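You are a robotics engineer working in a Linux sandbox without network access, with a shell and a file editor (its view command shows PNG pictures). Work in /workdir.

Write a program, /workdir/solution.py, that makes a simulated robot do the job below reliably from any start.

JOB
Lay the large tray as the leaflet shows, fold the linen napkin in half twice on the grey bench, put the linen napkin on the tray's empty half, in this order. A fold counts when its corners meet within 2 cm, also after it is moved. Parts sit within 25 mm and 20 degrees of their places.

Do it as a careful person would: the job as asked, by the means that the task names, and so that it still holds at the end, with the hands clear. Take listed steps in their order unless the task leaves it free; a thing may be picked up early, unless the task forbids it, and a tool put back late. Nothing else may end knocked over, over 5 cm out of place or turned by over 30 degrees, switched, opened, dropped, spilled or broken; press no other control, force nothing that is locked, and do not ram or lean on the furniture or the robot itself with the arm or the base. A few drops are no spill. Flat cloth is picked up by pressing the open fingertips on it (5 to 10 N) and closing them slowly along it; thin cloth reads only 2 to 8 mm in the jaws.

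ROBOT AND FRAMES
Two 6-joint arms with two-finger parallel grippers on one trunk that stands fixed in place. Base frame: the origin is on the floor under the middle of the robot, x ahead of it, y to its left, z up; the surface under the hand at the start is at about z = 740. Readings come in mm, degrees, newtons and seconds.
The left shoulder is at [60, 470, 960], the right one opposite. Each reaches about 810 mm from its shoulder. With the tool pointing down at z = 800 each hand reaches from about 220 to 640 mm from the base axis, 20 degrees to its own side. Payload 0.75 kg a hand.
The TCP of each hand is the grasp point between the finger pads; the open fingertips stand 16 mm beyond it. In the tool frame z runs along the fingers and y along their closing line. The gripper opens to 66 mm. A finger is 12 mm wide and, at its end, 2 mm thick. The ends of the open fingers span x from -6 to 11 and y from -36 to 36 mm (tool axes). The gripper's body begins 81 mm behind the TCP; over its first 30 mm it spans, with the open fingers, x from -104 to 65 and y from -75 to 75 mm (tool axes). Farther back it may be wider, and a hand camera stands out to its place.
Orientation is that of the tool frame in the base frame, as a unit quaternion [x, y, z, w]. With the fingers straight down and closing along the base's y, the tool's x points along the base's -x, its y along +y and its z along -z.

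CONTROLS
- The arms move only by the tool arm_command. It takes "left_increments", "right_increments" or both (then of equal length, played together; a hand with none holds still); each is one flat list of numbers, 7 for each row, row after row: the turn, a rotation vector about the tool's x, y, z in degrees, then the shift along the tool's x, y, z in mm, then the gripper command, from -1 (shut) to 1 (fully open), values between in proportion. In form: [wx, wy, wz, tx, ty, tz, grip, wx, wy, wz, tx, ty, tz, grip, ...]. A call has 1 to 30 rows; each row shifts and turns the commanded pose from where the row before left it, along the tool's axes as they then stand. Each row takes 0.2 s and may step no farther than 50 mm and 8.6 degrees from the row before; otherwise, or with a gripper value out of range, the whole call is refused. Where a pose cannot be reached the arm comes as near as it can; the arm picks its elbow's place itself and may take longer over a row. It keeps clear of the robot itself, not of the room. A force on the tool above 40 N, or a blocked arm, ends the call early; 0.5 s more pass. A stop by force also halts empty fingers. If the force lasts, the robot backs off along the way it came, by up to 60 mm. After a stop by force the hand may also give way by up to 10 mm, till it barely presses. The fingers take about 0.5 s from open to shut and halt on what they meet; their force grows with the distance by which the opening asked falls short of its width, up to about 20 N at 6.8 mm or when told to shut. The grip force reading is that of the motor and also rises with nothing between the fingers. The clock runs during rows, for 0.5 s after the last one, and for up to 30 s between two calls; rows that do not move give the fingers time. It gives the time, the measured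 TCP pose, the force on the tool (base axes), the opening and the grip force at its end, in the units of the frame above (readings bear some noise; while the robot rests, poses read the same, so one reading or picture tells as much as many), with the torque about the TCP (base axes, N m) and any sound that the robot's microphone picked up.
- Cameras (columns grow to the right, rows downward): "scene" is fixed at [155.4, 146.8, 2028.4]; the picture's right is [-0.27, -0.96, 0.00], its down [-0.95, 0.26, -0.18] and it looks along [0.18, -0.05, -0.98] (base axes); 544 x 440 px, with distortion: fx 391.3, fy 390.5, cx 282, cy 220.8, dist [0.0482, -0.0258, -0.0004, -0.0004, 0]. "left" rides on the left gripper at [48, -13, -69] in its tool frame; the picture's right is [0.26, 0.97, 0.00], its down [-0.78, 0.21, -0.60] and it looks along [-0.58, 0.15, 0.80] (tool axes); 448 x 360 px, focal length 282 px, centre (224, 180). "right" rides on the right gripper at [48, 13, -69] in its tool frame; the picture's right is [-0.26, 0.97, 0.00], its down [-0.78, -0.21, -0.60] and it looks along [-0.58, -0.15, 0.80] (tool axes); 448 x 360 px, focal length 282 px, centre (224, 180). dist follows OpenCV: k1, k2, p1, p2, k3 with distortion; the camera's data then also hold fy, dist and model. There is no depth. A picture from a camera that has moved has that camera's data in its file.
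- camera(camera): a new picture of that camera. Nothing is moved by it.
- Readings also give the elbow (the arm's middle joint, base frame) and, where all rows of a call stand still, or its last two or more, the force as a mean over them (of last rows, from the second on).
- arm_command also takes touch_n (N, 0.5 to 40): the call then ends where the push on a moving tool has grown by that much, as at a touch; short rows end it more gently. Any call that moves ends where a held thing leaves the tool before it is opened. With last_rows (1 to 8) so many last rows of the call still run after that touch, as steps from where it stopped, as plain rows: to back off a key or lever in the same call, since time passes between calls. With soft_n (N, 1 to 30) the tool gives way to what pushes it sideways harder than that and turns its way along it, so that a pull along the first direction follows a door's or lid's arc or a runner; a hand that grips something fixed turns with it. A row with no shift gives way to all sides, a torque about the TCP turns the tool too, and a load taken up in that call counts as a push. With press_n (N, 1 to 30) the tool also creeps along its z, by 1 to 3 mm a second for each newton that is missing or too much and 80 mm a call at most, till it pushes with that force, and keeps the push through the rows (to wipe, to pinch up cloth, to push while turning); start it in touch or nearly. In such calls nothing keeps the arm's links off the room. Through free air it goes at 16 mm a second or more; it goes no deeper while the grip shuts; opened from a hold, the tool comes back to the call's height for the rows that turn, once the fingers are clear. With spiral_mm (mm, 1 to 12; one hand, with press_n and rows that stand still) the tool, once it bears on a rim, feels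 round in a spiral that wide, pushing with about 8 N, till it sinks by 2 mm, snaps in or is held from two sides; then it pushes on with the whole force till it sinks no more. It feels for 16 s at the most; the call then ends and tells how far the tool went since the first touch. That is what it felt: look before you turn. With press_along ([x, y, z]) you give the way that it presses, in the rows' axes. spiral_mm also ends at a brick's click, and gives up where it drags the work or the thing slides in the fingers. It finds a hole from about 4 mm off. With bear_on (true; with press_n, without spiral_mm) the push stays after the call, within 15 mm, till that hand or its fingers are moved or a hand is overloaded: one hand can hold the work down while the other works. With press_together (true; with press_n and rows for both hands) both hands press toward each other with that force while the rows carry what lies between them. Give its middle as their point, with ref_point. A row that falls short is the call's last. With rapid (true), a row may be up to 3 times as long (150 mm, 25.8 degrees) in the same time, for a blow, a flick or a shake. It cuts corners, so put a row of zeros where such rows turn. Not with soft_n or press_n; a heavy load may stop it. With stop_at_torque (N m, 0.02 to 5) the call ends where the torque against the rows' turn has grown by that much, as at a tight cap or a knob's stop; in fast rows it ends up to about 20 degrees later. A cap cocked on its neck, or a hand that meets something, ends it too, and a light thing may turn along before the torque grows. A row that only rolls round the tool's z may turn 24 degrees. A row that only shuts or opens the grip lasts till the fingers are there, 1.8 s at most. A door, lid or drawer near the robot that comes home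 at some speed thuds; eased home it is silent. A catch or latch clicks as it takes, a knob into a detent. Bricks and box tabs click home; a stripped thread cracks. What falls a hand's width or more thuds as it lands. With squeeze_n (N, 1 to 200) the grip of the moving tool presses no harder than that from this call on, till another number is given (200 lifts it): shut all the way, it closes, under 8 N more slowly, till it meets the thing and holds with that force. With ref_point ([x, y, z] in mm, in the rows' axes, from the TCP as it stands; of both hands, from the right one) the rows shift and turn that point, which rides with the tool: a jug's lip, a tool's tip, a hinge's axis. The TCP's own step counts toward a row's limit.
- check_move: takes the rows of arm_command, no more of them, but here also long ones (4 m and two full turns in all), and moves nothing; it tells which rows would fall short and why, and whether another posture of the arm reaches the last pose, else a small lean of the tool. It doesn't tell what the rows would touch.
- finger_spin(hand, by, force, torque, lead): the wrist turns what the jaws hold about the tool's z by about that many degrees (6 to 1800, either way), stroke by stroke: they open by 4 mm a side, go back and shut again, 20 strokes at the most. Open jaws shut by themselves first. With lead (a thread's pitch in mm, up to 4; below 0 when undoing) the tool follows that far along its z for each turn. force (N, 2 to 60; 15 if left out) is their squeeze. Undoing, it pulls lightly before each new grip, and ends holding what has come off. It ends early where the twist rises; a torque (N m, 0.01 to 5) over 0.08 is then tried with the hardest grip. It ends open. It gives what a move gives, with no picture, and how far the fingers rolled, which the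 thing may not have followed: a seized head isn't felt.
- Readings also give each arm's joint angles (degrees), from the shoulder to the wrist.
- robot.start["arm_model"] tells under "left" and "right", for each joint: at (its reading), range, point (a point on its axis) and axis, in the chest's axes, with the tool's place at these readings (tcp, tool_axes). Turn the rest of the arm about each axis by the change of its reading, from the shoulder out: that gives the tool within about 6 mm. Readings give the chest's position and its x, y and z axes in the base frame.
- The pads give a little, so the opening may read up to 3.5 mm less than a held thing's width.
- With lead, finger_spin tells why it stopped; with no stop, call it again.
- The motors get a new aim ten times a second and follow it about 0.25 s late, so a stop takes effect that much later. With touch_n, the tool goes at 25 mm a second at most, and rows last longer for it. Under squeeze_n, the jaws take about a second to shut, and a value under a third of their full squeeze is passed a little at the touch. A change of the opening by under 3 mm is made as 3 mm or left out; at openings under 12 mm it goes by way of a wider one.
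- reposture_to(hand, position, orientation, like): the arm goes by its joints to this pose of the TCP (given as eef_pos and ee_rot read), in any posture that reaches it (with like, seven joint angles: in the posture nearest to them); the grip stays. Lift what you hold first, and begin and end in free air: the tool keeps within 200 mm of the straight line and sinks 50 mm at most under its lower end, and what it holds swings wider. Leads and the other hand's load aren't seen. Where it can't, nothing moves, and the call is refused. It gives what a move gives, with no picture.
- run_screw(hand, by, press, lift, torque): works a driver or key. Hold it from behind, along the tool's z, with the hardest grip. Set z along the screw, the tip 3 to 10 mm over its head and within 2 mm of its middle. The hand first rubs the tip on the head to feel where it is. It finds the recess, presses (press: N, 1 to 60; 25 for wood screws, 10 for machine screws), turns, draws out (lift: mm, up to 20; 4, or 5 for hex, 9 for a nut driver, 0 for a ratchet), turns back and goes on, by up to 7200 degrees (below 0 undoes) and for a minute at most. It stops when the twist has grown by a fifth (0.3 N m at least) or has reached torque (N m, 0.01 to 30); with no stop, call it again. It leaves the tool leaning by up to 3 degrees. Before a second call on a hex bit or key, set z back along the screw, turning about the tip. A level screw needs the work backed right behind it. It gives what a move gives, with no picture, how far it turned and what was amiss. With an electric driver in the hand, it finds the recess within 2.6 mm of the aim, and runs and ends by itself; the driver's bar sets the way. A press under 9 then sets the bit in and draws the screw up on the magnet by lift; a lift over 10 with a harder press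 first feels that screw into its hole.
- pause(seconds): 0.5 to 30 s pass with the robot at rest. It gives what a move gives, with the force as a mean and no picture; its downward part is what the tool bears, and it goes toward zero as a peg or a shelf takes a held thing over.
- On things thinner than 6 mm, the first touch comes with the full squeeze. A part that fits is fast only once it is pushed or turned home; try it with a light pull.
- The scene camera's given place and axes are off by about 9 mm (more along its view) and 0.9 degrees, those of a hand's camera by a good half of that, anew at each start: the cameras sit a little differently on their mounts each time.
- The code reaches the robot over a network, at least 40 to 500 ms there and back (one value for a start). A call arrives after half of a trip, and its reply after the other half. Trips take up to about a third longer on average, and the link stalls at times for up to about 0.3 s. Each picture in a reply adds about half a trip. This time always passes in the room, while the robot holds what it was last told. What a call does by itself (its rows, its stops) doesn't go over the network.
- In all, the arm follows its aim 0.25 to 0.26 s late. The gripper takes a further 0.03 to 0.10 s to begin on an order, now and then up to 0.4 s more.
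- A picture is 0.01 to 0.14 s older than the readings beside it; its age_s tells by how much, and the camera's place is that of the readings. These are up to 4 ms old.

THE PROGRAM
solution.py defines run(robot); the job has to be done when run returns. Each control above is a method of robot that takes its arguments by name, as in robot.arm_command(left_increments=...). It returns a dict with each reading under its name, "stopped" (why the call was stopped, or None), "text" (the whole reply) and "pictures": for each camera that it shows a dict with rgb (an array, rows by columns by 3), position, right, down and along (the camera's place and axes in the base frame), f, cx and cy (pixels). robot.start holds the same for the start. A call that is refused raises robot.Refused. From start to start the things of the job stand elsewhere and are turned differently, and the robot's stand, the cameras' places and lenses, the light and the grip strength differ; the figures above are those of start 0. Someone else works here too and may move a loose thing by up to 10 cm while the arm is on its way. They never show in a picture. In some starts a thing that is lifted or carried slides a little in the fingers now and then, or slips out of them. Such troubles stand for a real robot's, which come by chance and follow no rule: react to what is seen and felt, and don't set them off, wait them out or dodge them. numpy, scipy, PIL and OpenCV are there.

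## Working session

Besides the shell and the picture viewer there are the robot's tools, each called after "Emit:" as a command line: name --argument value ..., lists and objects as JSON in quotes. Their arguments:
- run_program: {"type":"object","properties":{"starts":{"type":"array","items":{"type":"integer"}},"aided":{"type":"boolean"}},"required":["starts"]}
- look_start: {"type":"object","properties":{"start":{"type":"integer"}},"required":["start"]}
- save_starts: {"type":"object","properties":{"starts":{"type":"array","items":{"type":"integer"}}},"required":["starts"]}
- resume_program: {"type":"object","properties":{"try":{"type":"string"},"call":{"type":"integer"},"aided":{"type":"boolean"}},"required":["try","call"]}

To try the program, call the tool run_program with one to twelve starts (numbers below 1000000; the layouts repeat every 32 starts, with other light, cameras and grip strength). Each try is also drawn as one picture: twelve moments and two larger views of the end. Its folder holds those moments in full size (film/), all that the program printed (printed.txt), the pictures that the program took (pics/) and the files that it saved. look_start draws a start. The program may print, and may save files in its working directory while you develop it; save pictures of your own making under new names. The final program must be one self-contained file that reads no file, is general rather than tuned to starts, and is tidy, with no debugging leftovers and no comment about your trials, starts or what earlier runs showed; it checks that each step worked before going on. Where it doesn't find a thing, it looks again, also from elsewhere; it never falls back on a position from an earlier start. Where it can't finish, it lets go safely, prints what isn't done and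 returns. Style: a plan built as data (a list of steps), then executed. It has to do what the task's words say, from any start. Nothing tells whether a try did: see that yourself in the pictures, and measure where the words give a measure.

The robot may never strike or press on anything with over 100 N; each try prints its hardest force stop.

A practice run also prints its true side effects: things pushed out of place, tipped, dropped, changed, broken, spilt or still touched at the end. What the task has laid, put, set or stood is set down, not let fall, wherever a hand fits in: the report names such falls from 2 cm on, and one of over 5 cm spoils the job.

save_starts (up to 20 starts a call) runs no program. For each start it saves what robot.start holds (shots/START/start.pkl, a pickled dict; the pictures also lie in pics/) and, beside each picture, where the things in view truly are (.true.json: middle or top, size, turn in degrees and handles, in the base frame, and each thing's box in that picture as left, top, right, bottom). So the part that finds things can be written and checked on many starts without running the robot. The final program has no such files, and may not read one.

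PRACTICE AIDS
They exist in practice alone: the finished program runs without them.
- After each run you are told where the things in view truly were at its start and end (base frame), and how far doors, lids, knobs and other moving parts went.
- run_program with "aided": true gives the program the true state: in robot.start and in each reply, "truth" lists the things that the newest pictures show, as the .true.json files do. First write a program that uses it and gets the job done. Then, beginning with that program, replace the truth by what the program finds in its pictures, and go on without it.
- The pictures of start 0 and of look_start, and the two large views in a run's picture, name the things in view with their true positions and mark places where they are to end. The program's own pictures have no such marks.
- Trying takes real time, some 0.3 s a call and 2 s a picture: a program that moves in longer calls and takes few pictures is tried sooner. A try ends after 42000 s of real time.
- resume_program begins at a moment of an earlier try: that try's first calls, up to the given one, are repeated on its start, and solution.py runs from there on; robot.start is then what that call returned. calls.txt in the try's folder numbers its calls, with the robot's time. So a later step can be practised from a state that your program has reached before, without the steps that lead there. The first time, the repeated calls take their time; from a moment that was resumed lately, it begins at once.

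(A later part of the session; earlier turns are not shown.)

```bash
cd /workdir && cat src/g_plan.py src/d_table.py src/f_zdev.py
```

```text
def take_napkin(table, action, aim):
    """Pinches the napkin where the action's plan says, looking again and trying again where that is needed."""
    rig, napkin, doubted = table.rig, table.napkin, None
    for _ in range(6):
        poses = take_aim(table, action.plan(table, aim), doubted is not None and gap(doubted, napkin.centre) < 12)
        doubted = None if poses else napkin.centre
        if poses:
            if action.take(rig, poses) and action.run_through(rig, napkin):
                return table.locate(napkin)
            release(rig, poses)
        table.locate(napkin)
    raise Trouble("the napkin cannot be picked up")


def fold(table, action, following):
    table.locate(table.napkin)
    take_napkin(table, action, following)


def even_out(table):
    """Looks closely whether the four corners meet, and slides them together for as long as they do not."""
    rig, napkin, spread = table.rig, table.napkin, np.inf
    for attempt, height in enumerate((130, 140, 150, 140)):
        corner, across = napkin.corners[1], napkin.yaw + 45
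        arm = corner_hold(table, rig.arms, corner, across)[0]
        table.send(*corner_hold(table, [arm], corner, across, 0, vec(40, 0, -height)))
        TAG[0] = "tips"  # dev
        tips = napkin.tips(rig.look(arm))
        note("RESULT tips", None if tips is None else gap(*tips), "true", true_spread(rig))  # dev
        if tips is None:
            table.locate(napkin)
            continue
        spread = gap(*tips)
        if attempt == 3 or spread < min(15 + 3 * napkin.slides, 20):
            break
        slide_together(table, arm, tips)
    if spread > 22:
        print("The napkin's corners are not seen to meet.")


def put_napkin(table, action, right, back):
    table.locate(table.tray)
    table.locate(table.napkin)
    goal = table.tray.spot(right, back)
    take_napkin(table, action, goal)
    note("RESULT carry", table.napkin.centre - goal, table.napkin.yaw)  # dev
    if gap(table.napkin.centre, goal) > 50:
        raise Trouble("the napkin lies off the middle of the tray's empty half")


def saucer_place(table):
    return table.tray.spot(88, 39), 0


def cup_place(table):
    """The cup stands in the saucer's well with its handle toward the robot."""
    return table.saucer.centre + Z * 4, table.tray.yaw + 180


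def sachet_place(table):
    """The sachet goes a little farther forward where the saucer would leave no room for a finger."""
    spot, backward = table.tray.spot(86, -79), polar(table.tray.yaw)
    return spot - backward * np.clip(117 - (table.saucer.centre - spot) @ backward, 0, 10), table.tray.yaw + 90


def make_plan(table):
    """The job as a list of steps: what each does in words, its function and what that is given."""
    saucer, cup, sachet = (table.saucer, saucer_place), (table.cup, cup_place), (table.sachet, sachet_place)
    first = Fold(half=124, inset=16, opening=43, biases=(0, 0), low=7, taut=1,
                 lays=(range(360, 461, 20), range(-120, 161, 20), range(-115, -64, 10), (145, 165, 185)))
    second = Fold(half=48, inset=14, opening=54, biases=(2.2, 1.3), low=13, taut=0,
                  lays=(range(380, 531, 15), range(-60, 161, 20), (-15, 0, 15), (178, 205, 230)))
    drag = Drag()
    return [
        ("calibrate the arms and the cameras", calibrate),
        ("find the things on the bench", survey),
        ("set the saucer on the tray", lay, saucer),
        ("set the cup on the saucer", lay, saucer, cup),
        ("lay the sugar sachet in front of the saucer", lay, saucer, cup, sachet),
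        ("fold the napkin in half", fold, first, second),
        ("fold the napkin in half again", fold, second, drag),
        ("make the napkin's corners meet", even_out),
        ("put the napkin on the tray's empty half", put_napkin, drag, -88, 2),
        ("make the napkin's corners meet on the tray", even_out),
    ]


def let_go_safely(table):
    """Sets down whatever a hand still holds and takes both hands clear."""
    rig = table.rig
    for arm in rig.arms:
        arm.push = 0.0
        position, axes = arm.pose
        if arm.grip < -0.9 and arm.width > 0.7:
            lower(rig, arm, (at_height(position, BENCH_Z + 25), axes), 8)
            rig.jaws([arm], arm.width + 12, squeeze_n=200)
        if position[2] < BENCH_Z + 120:
            rig.move(arm, at_height(arm.pose[0], BENCH_Z + 140), step=15)
    table.park(*rig.arms)


@dev  # dev
def run(robot):
    table = Table(Rig(robot))
    begin(table)  # dev
    plan = make_plan(table)
    for index, (name, step, *details) in enumerate(plan):
        try:
            step(table, *details)
            done(table, name)  # dev
        except (Trouble, robot.Refused) as reason:
            print(f"Could not {name}: {reason}.")
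            print("Not done:", "; ".join(entry[0] for entry in plan[index:]) + ".")
            note("TROUBLE", name, reason)  # dev
            break
    let_go_safely(table)
    snap(table.rig, "final", "scene")  # dev


def park_pose(arm):
    return vec(200, arm.shoulder[1], 1060), tool(0)


def viewpoint(arm, target, blocks, distance, swing, pitch):
    """A pose from which the hand's camera has the target in the open part of its picture."""
    toward = heading(target - arm.shoulder)
    turned, lean, farther = combos((0, -20, 20, -40, 40), range(-25, 60, 5), (0, 50, 100))
    axes = spin(np.cross(Z, polar(toward)), -lean) @ tool(toward + swing + turned, pitch)
    position = target - axes @ unit(arm.mount[1] @ vec(0, -0.15, 1)) * (distance + farther[:, None]) - axes @ arm.mount[0]
    room = np.minimum(position[:, 2] - BENCH_Z - 60, gap(position, arm.shoulder) - 130)
    eases = np.minimum(ease(arm, position, axes, blocks) - 3, room / 4)
    best = np.argmax(np.minimum(eases, ENOUGH) - np.abs(turned) / 20 - np.abs(lean) / 10 - farther / 25)
    return position[best], axes[best]


class Table:
    """What is known about the bench and the things on it, and the ways of looking at them."""

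    MIDDLE, REACH = vec(540, -80, BENCH_Z), (310, 660)

    def __init__(self, rig):
        self.rig = rig
        self.tray, self.leaflet, self.saucer, self.cup, self.holder, self.napkin = Tray(), Leaflet(), Saucer(), Cup(), Holder(), Napkin()
        self.sachet = Sachet(self.holder)
        self.solids = self.leaflet, self.tray, self.saucer, self.cup, self.sachet, self.holder
        self.front = None

    def blocks(self, but=None):
        return [block for thing in self.solids if thing is not but and thing.centre is not None for block in thing.blocks()]

    def level(self, thing, point):
        """The height of what the thing would stand on at this point."""
        tray, saucer = self.tray, self.saucer
        on_tray = thing is not tray and tray.centre is not None and tray.blocks()[0].beside(point) < 0
        on_saucer = thing is self.cup and saucer.centre is not None and gap(point, saucer.centre) < 45
        return BENCH_Z + tray.floor * on_tray + saucer.well * on_saucer

    def free_spots(self, thing):
        """Spots between the arms that have room for the thing, the handiest first."""
        spots = grid((430, 0), (140, 240), 20.0, BENCH_Z)
        radius = thing.size[0] / 2 + 25 * (thing is self.cup)
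        room = np.min([spots[:, 0] - self.front, *[block.beside(spots) for block in self.blocks(thing)]], axis=0) - radius
        reach = np.max([gap(spots, arm.shoulder) for arm in self.rig.arms], axis=0)
        off_cloth = np.minimum(self.napkin.blocks()[0].beside(spots), radius)
        chosen = [spot for spot in [self.tray.spot(-85, 0)] if gap(spot, self.rig.left.shoulder) < 700]
        for index in np.argsort(np.abs(reach - 600) / 3 - np.minimum(room, 60) - np.maximum(off_cloth, 0) / 2):
            if room[index] > 8 and all(gap(spots[index], spot) > 70 for spot in chosen):
                chosen.append(spots[index])
        return chosen[:8]

    def park(self, *arms):
        away = {arm: park_pose(arm) for arm in arms if np.linalg.norm(arm.pose[0] - park_pose(arm)[0]) > 30}
        if away:
            self.rig.travel(away, self.blocks(), rest=2)

    def send(self, arm, pose, opening=66):
        """Takes one hand to a pose in free air, with the other one out of its way."""
        self.park(self.rig.other(arm))
        arm.grip = opening / 33 - 1
        for _ in range(2):
            stopped = self.rig.travel({arm: pose}, self.blocks(), rest=3)
            if not stopped or "out of reach" in stopped:
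                return
            self.rig.move(arm, arm.pose[0] + Z * 40)
        raise Trouble(f"the {arm.name} hand met something on its way")

    def look_at(self, point, distance, swing, pitch):
        """A view of the point from the hand that is to work there."""
        arm = self.rig.right if gap(point, self.rig.right.shoulder) < 700 or point[1] < 0 else self.rig.left
        self.send(arm, viewpoint(arm, point, self.blocks(), distance, swing, pitch))
        return self.rig.look(arm)

    def overview(self):
        self.park(*self.rig.arms)
        return self.rig.look()

    def see(self, thing, view, around, reach):
        return thing.see(view, around, reach, lambda point: self.level(thing, point))

    def spots(self, thing, view, around, reach):
        """Whether the view shows where the thing is, if not yet all about it."""
        before = thing.centre
        self.see(thing, view, around, reach)
        return thing.centre is not before

    def search(self, thing, overview):
        """Looks for a thing all over the bench: in the overview, then from the hands."""
        if self.spots(thing, overview, self.MIDDLE, self.REACH):
            return
        for x, y in ((640, -330), (420, -330), (640, 0), (420, 0), (640, 330), (420, 330)):
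            point = vec(x, y, BENCH_Z)
            if self.spots(thing, self.look_at(point, 480, 0, thing.pitches[0]), point, 280):
                return
        raise Trouble(f"the {thing.name} is nowhere to be seen")

    def locate(self, thing):
        """Takes a close look at a thing, from other sides too, and searches for it if it has gone; returns the view."""
        TAG[0] = "locate " + thing.name  # dev
        for again in (False, True):
            if again:
                self.search(thing, self.overview())
            for swing, pitch in zip((0, 35, -35), thing.pitches):
                view = self.look_at(thing.centre + Z * thing.height / 2, thing.distance, swing, pitch)
                if self.see(thing, view, thing.centre, 130):
                    report(self, thing)  # dev
                    return view
        raise Trouble(f"the {thing.name} cannot be made out")


class Sighting:
    """The napkin's edges in an uncalibrated picture, with the joint angles at which a hand took it."""

    def __init__(self, rig, arm, napkin):
        self.arm, self.angles = arm, arm and arm.angles
        self.view = rig.picture(arm.name if arm else "scene")
        score, centre, yaw = fit(self.view, napkin.edges(), grid(napkin.centre, 130, 20, BENCH_Z), np.arange(0, 90.0, 6), 24, 24)
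        self.clear = score > 0.35
        if self.clear:
            points, outs = sides(napkin.outline(centre, napkin.yaw + wrap(yaw - napkin.yaw, 90)), 30)
            self.trace = register(self.view, napkin.brightness(self.view), points, np.cross(Z, outs), 32)[1]
            self.clear = np.sort(self.trace.good.reshape(4, -1).sum(1))[1] > 5 and self.trace.good.sum() > 45
        note("sighting", score, centre, yaw, self.clear)  # dev

    def calibrated(self, errors):
        return self.arm.calibrated(self.view, self.angles, errors) if self.arm else self.view.shifted(errors)


def fingertips(arm):
    """Points in the tool frame on the outline that the open fingertips show the hand's camera, and the way along it."""
    far = vec((-5.9, 33, -2), (-2.0, 33, 16.2), (8.1, 33, 16.2), (13.9, 33, -2))
    near = vec((15.0, -33, -2), (8.1, -33, 16.4), (-2.3, -33, 16.5), (-4.2, -33, -2))
    starts, ends = (np.r_[far[part], near[part]] * vec(1, arm.side, 1) for part in (slice(0, 3), slice(1, 4)))
    t = np.linspace(0.2, 0.8, 6)[:, None, None]
    return (starts + (ends - starts) * t).reshape(-1, 3), np.tile(unit(ends - starts) * arm.side, (6, 1))


def fit_calibration(rig, napkin, sightings):
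    """Joint offsets, camera mounts, the scene camera's place and the napkin's; and each sighting's misfit in pixels."""
    spread = np.r_[np.tile([0.7, 0.3, 0.3, 2.5, 1.5, 3, 5, 5, 5, 0.4, 0.4, 0.4], 2), 6, 6, 10, 0.6, 0.6, 0.6]
    own = {rig.left: slice(0, 12), rig.right: slice(12, 24), None: slice(24, 30)}
    views = {arm: [s.view for s in sightings if s.arm is arm] for arm in rig.arms}
    fingers = {}

    def misfits(x):
        points = sides(napkin.outline(napkin.centre + vec(*x[30:32], 0), napkin.yaw + x[32]), 30)[0]
        return ([s.trace.misfit(s.calibrated(x[own[s.arm]]), points) for s in sightings]
                + [trace.misfit(arm.mounted(views[arm][0], x[own[arm]]), fingertips(arm)[0]) for arm, trace in fingers.items()])

    def solve(x):
        return least_squares(lambda x: np.concatenate([*misfits(x), x[:30] / spread]), x, loss="soft_l1").x

    x = solve(np.zeros(33))
    note("napkin only", x, [round(np.sqrt(np.mean(m ** 2)), 2) for m in misfits(x)])  # dev
    for arm in rig.arms:
        brightest = np.max([cv2.GaussianBlur(view.rgb.mean(2), (0, 0), 0.7) for view in views[arm]], axis=0)
        trace = register(arm.mounted(views[arm][0], x[own[arm]]), brightest, *fingertips(arm), 6)[1]
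        if trace.good.sum() > 27:
            fingers[arm] = trace
    x = solve(x)
    note("with fingers", x, [round(np.sqrt(np.mean(m ** 2)), 2) for m in misfits(x)], [int(t.good.sum()) for t in fingers.values()])  # dev
    return x, vec(*[np.sqrt(np.mean(m ** 2)) for m in misfits(x)[:len(sightings)]])


def calibrate(table):
    """Finds the errors of both arms and of all cameras from pictures of the napkin lying still."""
    rig, napkin = table.rig, table.napkin
    for _ in range(3):
        overview = table.overview()
        table.search(napkin, overview)
        table.spots(table.leaflet, overview, table.MIDDLE, table.REACH)
        table.park(*rig.arms)
        TAG[0] = "calibrate"  # dev
        sightings = [Sighting(rig, None, napkin)]
        for arm in rig.arms:
            for swing, pitch in ((0, 28), (60, 0), (0, 0), (-60, 0), (20, -18)):
                table.send(arm, viewpoint(arm, napkin.centre, table.blocks(), 400, swing * arm.side, pitch))
                sightings.append(Sighting(rig, arm, napkin))
        table.park(*rig.arms)
        first, last = sightings[0], Sighting(rig, None, napkin)
        if first.clear and last.clear and np.median(np.linalg.norm(first.trace.pixels - last.trace.pixels, axis=1)) > 1.5:
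            continue
        sightings = [s for s in sightings if s.clear]
        while all(sum(s.arm is arm for s in sightings) > 2 for arm in rig.arms):
            x, misfits = fit_calibration(rig, napkin, sightings)
            if misfits.max() < 0.7:
                rig.left.errors, rig.right.errors, rig.scene_error = x[:12], x[12:24], x[24:30]
                napkin.centre, napkin.yaw = napkin.centre + vec(*x[30:32], 0), napkin.yaw + x[32]
                return
            del sightings[misfits.argmax()]
    raise Trouble("the pictures of the napkin do not agree")


def front_edge(table):
    """The x of the bench's front edge: the last long step in brightness between the robot and the tray."""
    tray = table.tray
    nearest = tray.centre[0] - tray.size[0] / 2
    TAG[0] = "front"  # dev
    for aside, pitch in ((60, -25), (-40, -15), (140, -35)):
        view = table.look_at(vec(nearest - 30, tray.centre[1] + aside, BENCH_Z), 330, 0, pitch)
        strip = grid((nearest - 68, tray.centre[1] + aside), (55, 150), 2.5, BENCH_Z).reshape(45, -1, 3)
        light = np.log(sample(view.rgb.mean(2), view.project(strip)) + 4)
        steps = np.abs(np.nan_to_num(np.clip(light[3:] - light[:-3], -0.3, 0.3)).mean(1))
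        note("front", strip[np.flatnonzero(steps >= 0.7 * steps.max())[-1], 0, 0], steps.max(), (steps * 100).astype(int))  # dev
        if steps.max() > 0.07:
            return strip[np.flatnonzero(steps > 0.7 * steps.max())[-1], 0, 0] - 3
    return nearest - 30


def survey(table):
    """Finds every thing, and the front edge of the bench."""
    TAG[0] = "survey"  # dev
    overview = table.overview()
    for thing in table.solids[:-1]:
        table.search(thing, overview)
    table.locate(table.leaflet)
    table.locate(table.tray)
    table.front = front_edge(table)


import pickle, traceback
np.set_printoptions(precision=1, suppress=True, linewidth=220)
LOG = []; NOTES = []; TAG = ['']; VARIANT = {}; A = np.array
def note(*a):
    NOTES.append(' '.join(str(round(float(x), 2)) if isinstance(x, (float, np.floating)) else str(x).replace('np.float64', '') for x in a))
def thing(truth, name):
    return next((t for t in truth or [] if t['name'] == name), None)
def _picture(self, name):
    r = self.robot.camera(camera=name); pic = r['pictures'][name]; self.truth = r.get('truth')
    LOG.append(dict(tag=TAG[0], cam=name, pic=pic, truth=self.truth, t=r.get('time_s'), scene_error=self.scene_error.copy(), arms={a.name: copy.deepcopy(a.__dict__) for a in self.arms}))
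    note('pic', len(LOG) - 1, name, TAG[0], r.get('time_s'))
    return View(pic)
Rig.picture = _picture
def snap(rig, tag, *cams):
    TAG[0] = tag
    for c in cams: rig.picture(c)
    TAG[0] = ''
def show(rig, tag, *arms):
    for a in arms:
        note(f"{tag} {a.name[0]} t={rig.reply['time_s']} pos {a.pose[0]} lag {a.aim[0] - a.reading[0]} {turn_of(a.aim[1] @ a.reading[1].T)} F {a.force} w {a.width} g {rig.reply[a.name + '_finger_force']} stop {rig.reply['stopped']}")
def dev(main):
    def run(robot):
        try: main(robot)
        except Exception: NOTES.append(traceback.format_exc()); print('CRASH', traceback.format_exc()[-300:])
        pickle.dump(LOG, open('log.pkl', 'wb')); pickle.dump(CALLS, open('calls.pkl', 'wb')); open('notes.txt', 'w').write('\n'.join(NOTES) + '\n')
    return run
def cloth(rig, tag=''):
    t = thing(rig.truth, 'linen napkin')
    if t:
        c = np.array(t['own_corners']); note('  napkin', tag, c.astype(int).tolist(), t['top_z'], t['lies_open'], np.array(t['corners'])[:, :2].astype(int).tolist()); return c
NAMES = {'tray': 'large wooden tray', 'saucer': 'green saucer', 'cup': 'green cup', 'napkin': 'linen napkin'}
def true_place(truth, name):
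    t = thing(truth, NAMES.get(name, name))
    if not t: return None
    c, yaw = A(t['centre']), t.get('yaw', 0.); standing = name == 'sugar sachet' and 80 < t['tilt'] < 100
    if name == 'cup': c = c - polar(yaw) * 16.5
    elif name not in ('saucer', 'napkin'): yaw += 90
    return at_height(c, 740 if standing or name == 'napkin' else t['foot_top_z'][0]), yaw, standing
def report(table, th):
    p = true_place(table.rig.truth, th.name)
    if p: note('ERR', th.name, th.centre - p[0], round(wrap(th.yaw - p[1], th.symmetry)) if th.name not in ('saucer', 'napkin') else '')
    if th.name == 'napkin': cloth(table.rig, 'seen')
def note_pinch(rig, poses, before):
    for arm, pose in poses.items():
        across = pose[1][:, 1] * np.sign(pose[1][:, 1] @ (pose[0] - arm.shoulder))
        note("REL pinch", arm.name[0], "level", *[round(np.degrees(p[1][:, 1] @ across * p[1][2, 1]), 1) for p in (before[arm], arm.pose)], "shift", *[round((tip_of(p) - tip_of(pose)) @ across, 1) for p in (before[arm], arm.pose)], "z", round(tip_of(before[arm])[2] - 740, 1), "F", round(arm.force[2]), "w", arm.width, rig.reply["stopped"])
def begin(table):
    k = int(abs(table.rig.robot.start['pictures']['scene']['position'][0] * 10)); vary(k); note('VARIANT', VARIANT)
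def vary(k): pass
def FAKE(fold, poses, empty): return empty
def done(table, name):
    extra = ''
    if 'napkin' in name and 'calib' not in name:
        t = thing(table.rig.truth, 'linen napkin')
        if t:
            c = A(t['own_corners']); d = np.linalg.norm(c[:, None] - c, axis=2)
            extra = np.sort(d, 1)[:, 1].round().tolist() if table.napkin.folds == 1 else round(d.max())
    note('RESULT', name, table.rig.reply['time_s'], extra)
CALLS = []
_send = Rig.send
def _logged(self, rows, **options):
    before = {a.name: a.aim for a in self.arms}; out = _send(self, rows, **options)
    CALLS.append(dict(tag=TAG[0], options=options, reply={k: v for k, v in self.reply.items() if k not in ('pictures', 'text', 'truth')}, arms={a.name: copy.deepcopy(a.__dict__) for a in self.arms}, moved=[a.name for a in rows]))
    if out and 'touch_n' not in options: note('STOP', self.reply['time_s'], out, [(a.name, a.pose[0].round().tolist(), a.force.round().tolist()) for a in rows])
    return out
Rig.send = _logged
def true_spread(rig):
    t = thing(getattr(rig, 'truth', None), 'linen napkin')
    return t and round(pdist(A(t['own_corners'])).max())
```

```bash
cd /workdir && cat src/e_dishes.py src/b_see.py
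```

```text
def lower(rig, arm, pose, touch):
    """Takes a held thing down to the pose, or as far as it goes; a single stop may be just the joints' friction."""
    stalls = 0
    while stalls < 2:
        before = arm.pose[0]
        if not rig.follow({arm: [pose]}, step=6, swing=2.5, rest=2, touch_n=touch):
            break
        stalls = stalls + 1 if np.linalg.norm(arm.pose[0] - pose[0]) > np.linalg.norm(before - pose[0]) - 3 else 0
        note("touch", arm.pose[0] - pose[0], arm.force, stalls, rig.reply["stopped"])  # dev


def hold_eases(arm, thing, holds, centre, yaws, blocks):
    """The ease of each hold (second axis) on a thing at this centre with each heading (first axis)."""
    return ease(arm, *in_frame(holds, centre, yaws[:, None, None]), blocks, thing.parting).min(-1)


class Transfer:
    """One hand's way of taking a thing to a place."""

    def __init__(self, arm, thing, goal, yaws, blocks):
        self.arm, self.thing, self.goal, self.start = arm, thing, goal, (thing.centre, thing.yaw)
        (taken, liking), (laid, _) = thing.holds(), thing.holds(laid=True)
        taking, putting = hold_eases(arm, thing, taken, thing.centre, vec(thing.yaw), blocks), hold_eases(arm, thing, laid, goal, yaws, blocks)
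        ends, turns = np.minimum(taking, putting), wrap(yaws - thing.yaw)
        merit = (np.minimum(taking, ENOUGH) + np.minimum(putting, ENOUGH)) / 2 + liking - np.abs(turns)[:, None] / 120
        pick, detour, bulge = combos(np.argsort(-merit - np.minimum(ends, 5), axis=None)[:24], (0, 1), range(-150, 151, 50))
        yaw, hold = np.unravel_index(pick.astype(int), merit.shape)
        turns = turns[yaw] - 360 * detour * np.sign(turns[yaw])
        t = np.linspace(0, 1, 13)[:, None, None]
        across = np.cross(Z, polar(heading(goal - thing.centre)))
        centres = thing.centre + (goal - X * thing.dock - thing.centre) * t + across * bulge[:, None] * 4 * t * (1 - t)
        lifted, lowered = [[part[hold, 3] for part in poses] for poses in (taken, laid)]
        swing = turn_of(np.swapaxes(lifted[1], 1, 2) @ lowered[1])
        way = in_frame((lifted[0] + (lowered[0] - lifted[0]) * t, lifted[1] @ np.array([turn(swing * share) for share in t])),
                       centres, thing.yaw + turns * t[..., 0])
        passed = [block for block in blocks if block.top > BENCH_Z + 20 and block.beside(np.array([thing.centre, goal])).min() > 0]
        room = [(block.beside(centres[1:-1]).min(0) - thing.girth + 4) / 2 for block in passed]
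        passing = np.min([ease(arm, *way, blocks, thing.parting).min(0), *room], axis=0)
        smooth = np.abs(np.diff(arm.joints(*way), axis=0)).max((0, 2)) < 45
        eases = np.where(smooth, np.minimum(ends[yaw, hold], passing), -99)
        best = np.argmax(np.minimum(eases, 6) + np.minimum(passing, 12) / 2 + merit[yaw, hold] - detour - np.abs(bulge) / 100)
        note("passing", passing[best], ends[yaw, hold][best], bulge[best], detour[best])  # dev
        self.ease, self.yaw = eases[best], yaws[yaw[best]]
        self.taking = list(zip(*in_frame([part[hold[best]] for part in taken], *self.start)))
        self.way = list(zip(*[part[:, best] for part in way]))
        self.putting = list(zip(*in_frame([part[hold[best]] for part in laid], goal, self.yaw)))

    def run(self, rig):
        """Goes on from the hover pose; whatever happens, it ends with an empty hand above the bench."""
        arm, thing = self.arm, self.thing
        (hover, near, hold, lifted), (clear, away, laid, _) = self.taking, self.putting
        stopped = rig.follow({arm: [hover, near]}, step=20) or rig.follow({arm: [hold]}, step=7)
        if not stopped:
            rig.jaws([arm], 0, rest=4, squeeze_n=thing.squeeze)
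        snap(rig, "shut", arm.name); show(rig, "shut", arm)  # dev
        if stopped or not thing.widths[0] < arm.width < thing.widths[1]:
            return self.let_go(rig, near, hover)
        thing.standing = False
        stopped = rig.follow({arm: [lifted]}, step=9, swing=3, rest=0) or rig.follow({arm: self.way[1:]}, step=22, swing=5)
        snap(rig, "over", arm.name); show(rig, "over", arm)  # dev
        if stopped:
            position, axes = arm.pose
            thing.centre = at_height(position, BENCH_Z)
            if arm.width > thing.widths[0] and arm.grip_force > 2:
                lower(rig, arm, (at_height(position, hold[0][2]), axes), thing.touch)
            return self.let_go(rig, (arm.pose[0] - axes[:, 2] * 25, axes), (position - axes[:, 2] * 50 + Z * 30, axes))
        lower(rig, arm, laid, thing.touch)
        snap(rig, "down", arm.name); show(rig, "down", arm)  # dev
        thing.centre, thing.yaw = self.goal, self.yaw
        return self.let_go(rig, away, clear)

    def let_go(self, rig, *poses):
        rig.jaws([self.arm], self.thing.parting, squeeze_n=200)
        rig.follow({self.arm: poses[:1]}, step=8, rest=0)
        rig.follow({self.arm: poses[1:]}, step=20, rest=0)


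def plan_transfer(table, thing, goal, yaw, direct):
    """The transfer that takes a thing to its goal or, where no hand reaches both, to a spot where the other takes over."""
    rig, blocks = table.rig, table.blocks(thing)
    yaws = yaw + np.arange(0, 360, thing.symmetry)
    giver, taker = (min(rig.arms, key=lambda arm: gap(arm.shoulder, point)) for point in (thing.centre, goal))
    best = Transfer(taker, thing, goal, yaws, blocks)
    rating = best.ease + 4.5 * (direct or giver is taker)
    holds, turns = thing.holds(laid=True)[0], thing.yaw + np.arange(0, 360, 30)
    at_goal = hold_eases(taker, thing, holds, goal, yaws, blocks).max(0)
    for spot in table.free_spots(thing):
        if rating > 5:
            break
        onward = np.minimum(hold_eases(taker, thing, holds, spot, turns, blocks), np.minimum(at_goal + 3, ENOUGH)).max(1)
        if onward.max() > rating:
            first = Transfer(giver, thing, spot, turns[onward > onward.max() - 1], blocks)
            if min(first.ease, onward.max()) > rating:
                best, rating = first, min(first.ease, onward.max())
    if best.ease < 0:
        raise Trouble(f"no hand can take the {thing.name} from where it is")
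    return best


def first_amiss(table, parts, leeway):
    """The first of the parts, given as (thing, its place), that is not seen to sit at its place, and that place."""
    *earlier, (latest, _) = parts
    table.locate(latest)
    view = table.locate(table.tray) if table.level(latest, latest.centre) > BENCH_Z else None
    for thing, place in earlier:
        if view and not thing.still_there(view):
            table.locate(thing)
    for thing, place in parts:
        if not thing.sits(*place(table), leeway if thing is latest else 6):
            return thing, *place(table)
    return None


def lay(table, *parts):
    """Sets the last of the parts at its place, and corrects it and the earlier ones till all are seen to sit right."""
    rig, cup, doubted, relayed = table.rig, table.cup, None, {table.sachet}
    for attempt in range(12):
        amiss = first_amiss(table, parts, np.clip(attempt - 3, 0, 6))
        if not amiss:
            return
        thing, goal, yaw = amiss
        if thing is table.saucer and gap(cup.centre, thing.centre) < 110:
            spots = [spot for spot in (table.tray.spot(-85, 0), *table.free_spots(cup)) if gap(spot, thing.centre) > 145]
            thing, goal, yaw = cup, spots[0], cup.yaw
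        transfer = plan_transfer(table, thing, goal, yaw, thing in relayed)
        note("plan", thing.name, transfer.arm.name, transfer.goal, transfer.yaw, "ease", transfer.ease, "tool", transfer.taking[2][1][:, 2].round(2).tolist(), transfer.putting[2][1][:, 2].round(2).tolist())  # dev
        table.send(transfer.arm, transfer.taking[0], thing.opening)
        TAG[0] = "hover " + thing.name  # dev
        if thing.still_there(rig.look(transfer.arm)) or doubted is not None and gap(doubted, thing.centre) < 4:
            transfer.run(rig)
            doubted = None
            relayed |= set() if transfer.goal is goal else {thing}
        else:
            doubted = thing.centre
        if thing is not parts[-1][0]:
            table.locate(thing)
    raise Trouble(f"the {thing.name} does not sit at its place")


def ramp(values, low, high):
    return np.clip((values - low) / (high - low), 0, 1)


def closed(image, size):
    """The image with its dark gaps filled where they are narrower than size pixels."""
    return cv2.morphologyEx(image.astype(np.float32), cv2.MORPH_CLOSE, cv2.getStructuringElement(cv2.MORPH_ELLIPSE, (size, size)))


def colours(rgb):
    """How green, maroon, wooden, light and like a bright line each pixel is; NaN where the dark robot hides the view."""
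    level = np.log(cv2.GaussianBlur(rgb, (0, 0), 0.6) + 4)
    light, tint = level.mean(2), level[..., ::2] - level[..., 1:2]
    plain = (np.linalg.norm(tint, axis=2) < 0.2) & (light > 4.4)
    plain |= not plain.any()
    red, blue = np.moveaxis(tint - np.median(tint[plain], axis=0), 2, 0)
    hidden = ndimage.binary_opening((light < 4.0) & (np.hypot(red, blue) < 0.16), iterations=2)
    unstriped, lines = closed(light, 11), light + closed(-light, 11)
    maps = {"green": ramp(-red - 0.4 * blue, 0.1, 0.3), "maroon": ramp(red, 0.15, 0.35) * ramp(blue, -0.15, 0),
            "wood": ramp(red - 0.5 * blue, 0.15, 0.35), "light": light * 4, "line": ramp(lines, 0.02, 0.1),
            "cloth": np.maximum(unstriped, np.percentile(light[plain], 15)) * 4}
    hidden = ndimage.binary_dilation(hidden, iterations=2)
    return {name: np.where(hidden, np.nan, values) for name, values in maps.items()}


def grid(centre, reach, cell, z):
    xs, ys = (np.arange(-(r // cell), r // cell + 1) * cell + c for c, r in zip(centre[:2], np.broadcast_to(reach, 2)))
    return np.stack([*np.meshgrid(xs, ys, indexing="ij"), np.full((len(xs), len(ys)), z)], -1).reshape(-1, 3)


def rectangle(length, width, z=0.0):
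    return vec((1, 1, 1), (-1, 1, 1), (-1, -1, 1), (1, -1, 1)) * vec(length / 2, width / 2, z)


def sides(corners, count, face=Z):
    """Points on the sides of a polygon that runs counter-clockwise round its face, and the ways out of it there."""
    ends = np.roll(corners, -1, axis=0)
    t = (np.arange(count)[:, None] + 0.5) / count
    points = corners[:, None] * (1 - t) + ends[:, None] * t
    return points.reshape(-1, 3), np.repeat(np.cross(unit(ends - corners), face), count, axis=0)


def circle(radius, z):
    out = polar(np.arange(0, 360, 10.0))
    return out * radius + Z * z, out


def contrast(view, colour, insides, outsides):
    """By how much, from -1 to 1, the colour is stronger at the first points than at the second."""
    inside, outside = (sample(view.colours[colour], view.project(points)) for points in (insides, outsides))
    return np.nan_to_num(np.clip(inside - outside, -1, 1))


def fit(view, edges, places, yaws, step, slop):
    """Score, place and heading with which edges, given as (points, ways out, colour, weight), match the view best."""
    def score(places, yaw, depth):
        total = 0
        for points, outs, colour, weight in edges:
            shifts = (0, -depth - 6) if colour == "line" else (-depth, depth)
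            ends = (places[:, None] + (points + outs * shift) @ spin(Z, yaw).T for shift in shifts)
            total += weight * contrast(view, colour, *ends).mean(1)
        return total / sum(abs(edge[3]) for edge in edges)

    def best(places, yaws, depth):
        scores = np.array([score(places, yaw, depth) for yaw in yaws])
        yaw, place = np.unravel_index(scores.argmax(), scores.shape)
        return scores.max(), places[place], yaws[yaw]

    places = places[np.isfinite(sample(view.rgb, view.project(places))[:, 0])]
    if not len(places):
        return 0.0, None, None
    _, place, yaw = best(places, yaws, step)
    pixel, turns = np.linalg.norm(place - view.origin) / view.lens[0, 0], np.ptp(yaws[:2]) * vec(0, -1, 1, -2, 2)
    for scale in 0.5 ** np.arange(1, 5):
        _, place, yaw = best(grid(place, 2.1 * step * scale, step * scale, place[2]),
                             np.unique(yaw + turns * scale), max(step * scale, 0.8 * pixel, slop / 2))
    return score(place[None], yaw, max(slop, 1.5 * pixel))[0], place, yaw


class Trace:
    """Where, within reach pixels of an outline, the brightness falls most steeply from its left to its right."""

    def __init__(self, view, brightness, points, tangents, reach):
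        pixels = view.project(points)
        ahead = unit(view.project(points + tangents) - pixels + 1e-9)
        self.normals = np.stack([-ahead[:, 1], ahead[:, 0]], 1)
        offsets = np.arange(-reach - 1, reach + 1.01, 0.25)
        profile = sample(brightness, pixels[:, None] + offsets[:, None] * self.normals[:, None])
        fall = np.nan_to_num((profile[:, :-8] - profile[:, 8:]) / np.nan_to_num(profile).max(1, keepdims=True).clip(1))
        peak = fall.argmax(1)
        self.pixels = pixels + offsets[4:-4][peak, None] * self.normals
        self.good = (fall.max(1) > 0.065) & (peak > 0) & (peak < fall.shape[1] - 1)

    def misfit(self, view, points):
        return ((view.project(points) - self.pixels) * self.normals).sum(1)[self.good]


def register(view, brightness, points, tangents, reach, play=(20, 20, 20, 2, 2, 2)):
    """The view, shifted and turned by about play till an outline up to reach mm off lies on its edges, and their trace."""
    change, reach = np.zeros(6), reach * view.lens[0, 0] / np.linalg.norm(points.mean(0) - view.origin)
    for pixels in (max(4, reach), max(4, reach / 2), max(3, reach / 4), 2):
        trace = Trace(view.shifted(change), brightness, points, tangents, pixels)
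        change = least_squares(lambda x: np.r_[trace.misfit(view.shifted(x), points), x / play],
                               change, loss="soft_l1", f_scale=0.4).x
    trace.good[trace.good] = np.abs(trace.misfit(view.shifted(change), points)) < 1.2
    return view.shifted(change), trace
```

```bash
cd /workdir && cat t38.py && ls runs* -d 2>/dev/null; ls | head -100
```

```text
from t34 import *
prev=None; out=[]
for name,n,v,own in closeups(sys.argv[1:]):
    s=name.split(':')[0]; first=s!=prev; prev=s
    n.dbg0=[]; t=n.tips(v)
    o=pdist(n.dbg0[:,:2]).max() if len(n.dbg0)>1 else -1
    if first: out.append('\n'+s)
    out.append(f"{'T' if n.centre[2]>745 else ''}{pdist(own).max():.0f},{pdist(own[:,:2]).max():.0f}/{o:.0f},{-1 if t is None else gap(*t):.0f}")
print(' '.join(out))
runs
an1.py
an10.py
an11.py
an12.py
an13.py
an14.py
an15.py
an16.py
an17.py
an18.py
an19.py
an2.py
an3.py
an4.py
an5.py
an6.py
an7.py
an8.py
an9.py
ca.py
cache.py
cal.json
cam.py
cb.py
cc.py
cd.py
crop.py
dry.py
dv.py
exp.py
exp16.py
exp22.py
exp23.py
exp24.py
exp26.py
exp27.py
exp28.py
exp35.py
fake.py
fk.py
lay.py
lib0.py
lib1.py
lib2.py
lib2_old.py
mk.sh
nt.sh
pics
pre.py
res.sh
runs
sheet.py
shots
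solution.py
src
src_027
src_028
src_029
src_030
src_031
src_034
src_035
src_036
src_tmp_before_rewrite
start0
sub.py
sw.py
t1.py
t10.py
t11.py
t12.py
t13.py
t14.py
t15.py
t16.py
t17.py
t18.py
t19.py
t2.py
t20.py
t21.py
t22.py
t23.py
t24.py
t25.py
t26.py
t27.py
t28.py
t29.py
t3.py
t30.py
t31.py
t32.py
t33.py
t34.py
t35.py
t36.py
t37.py
t38.py
```

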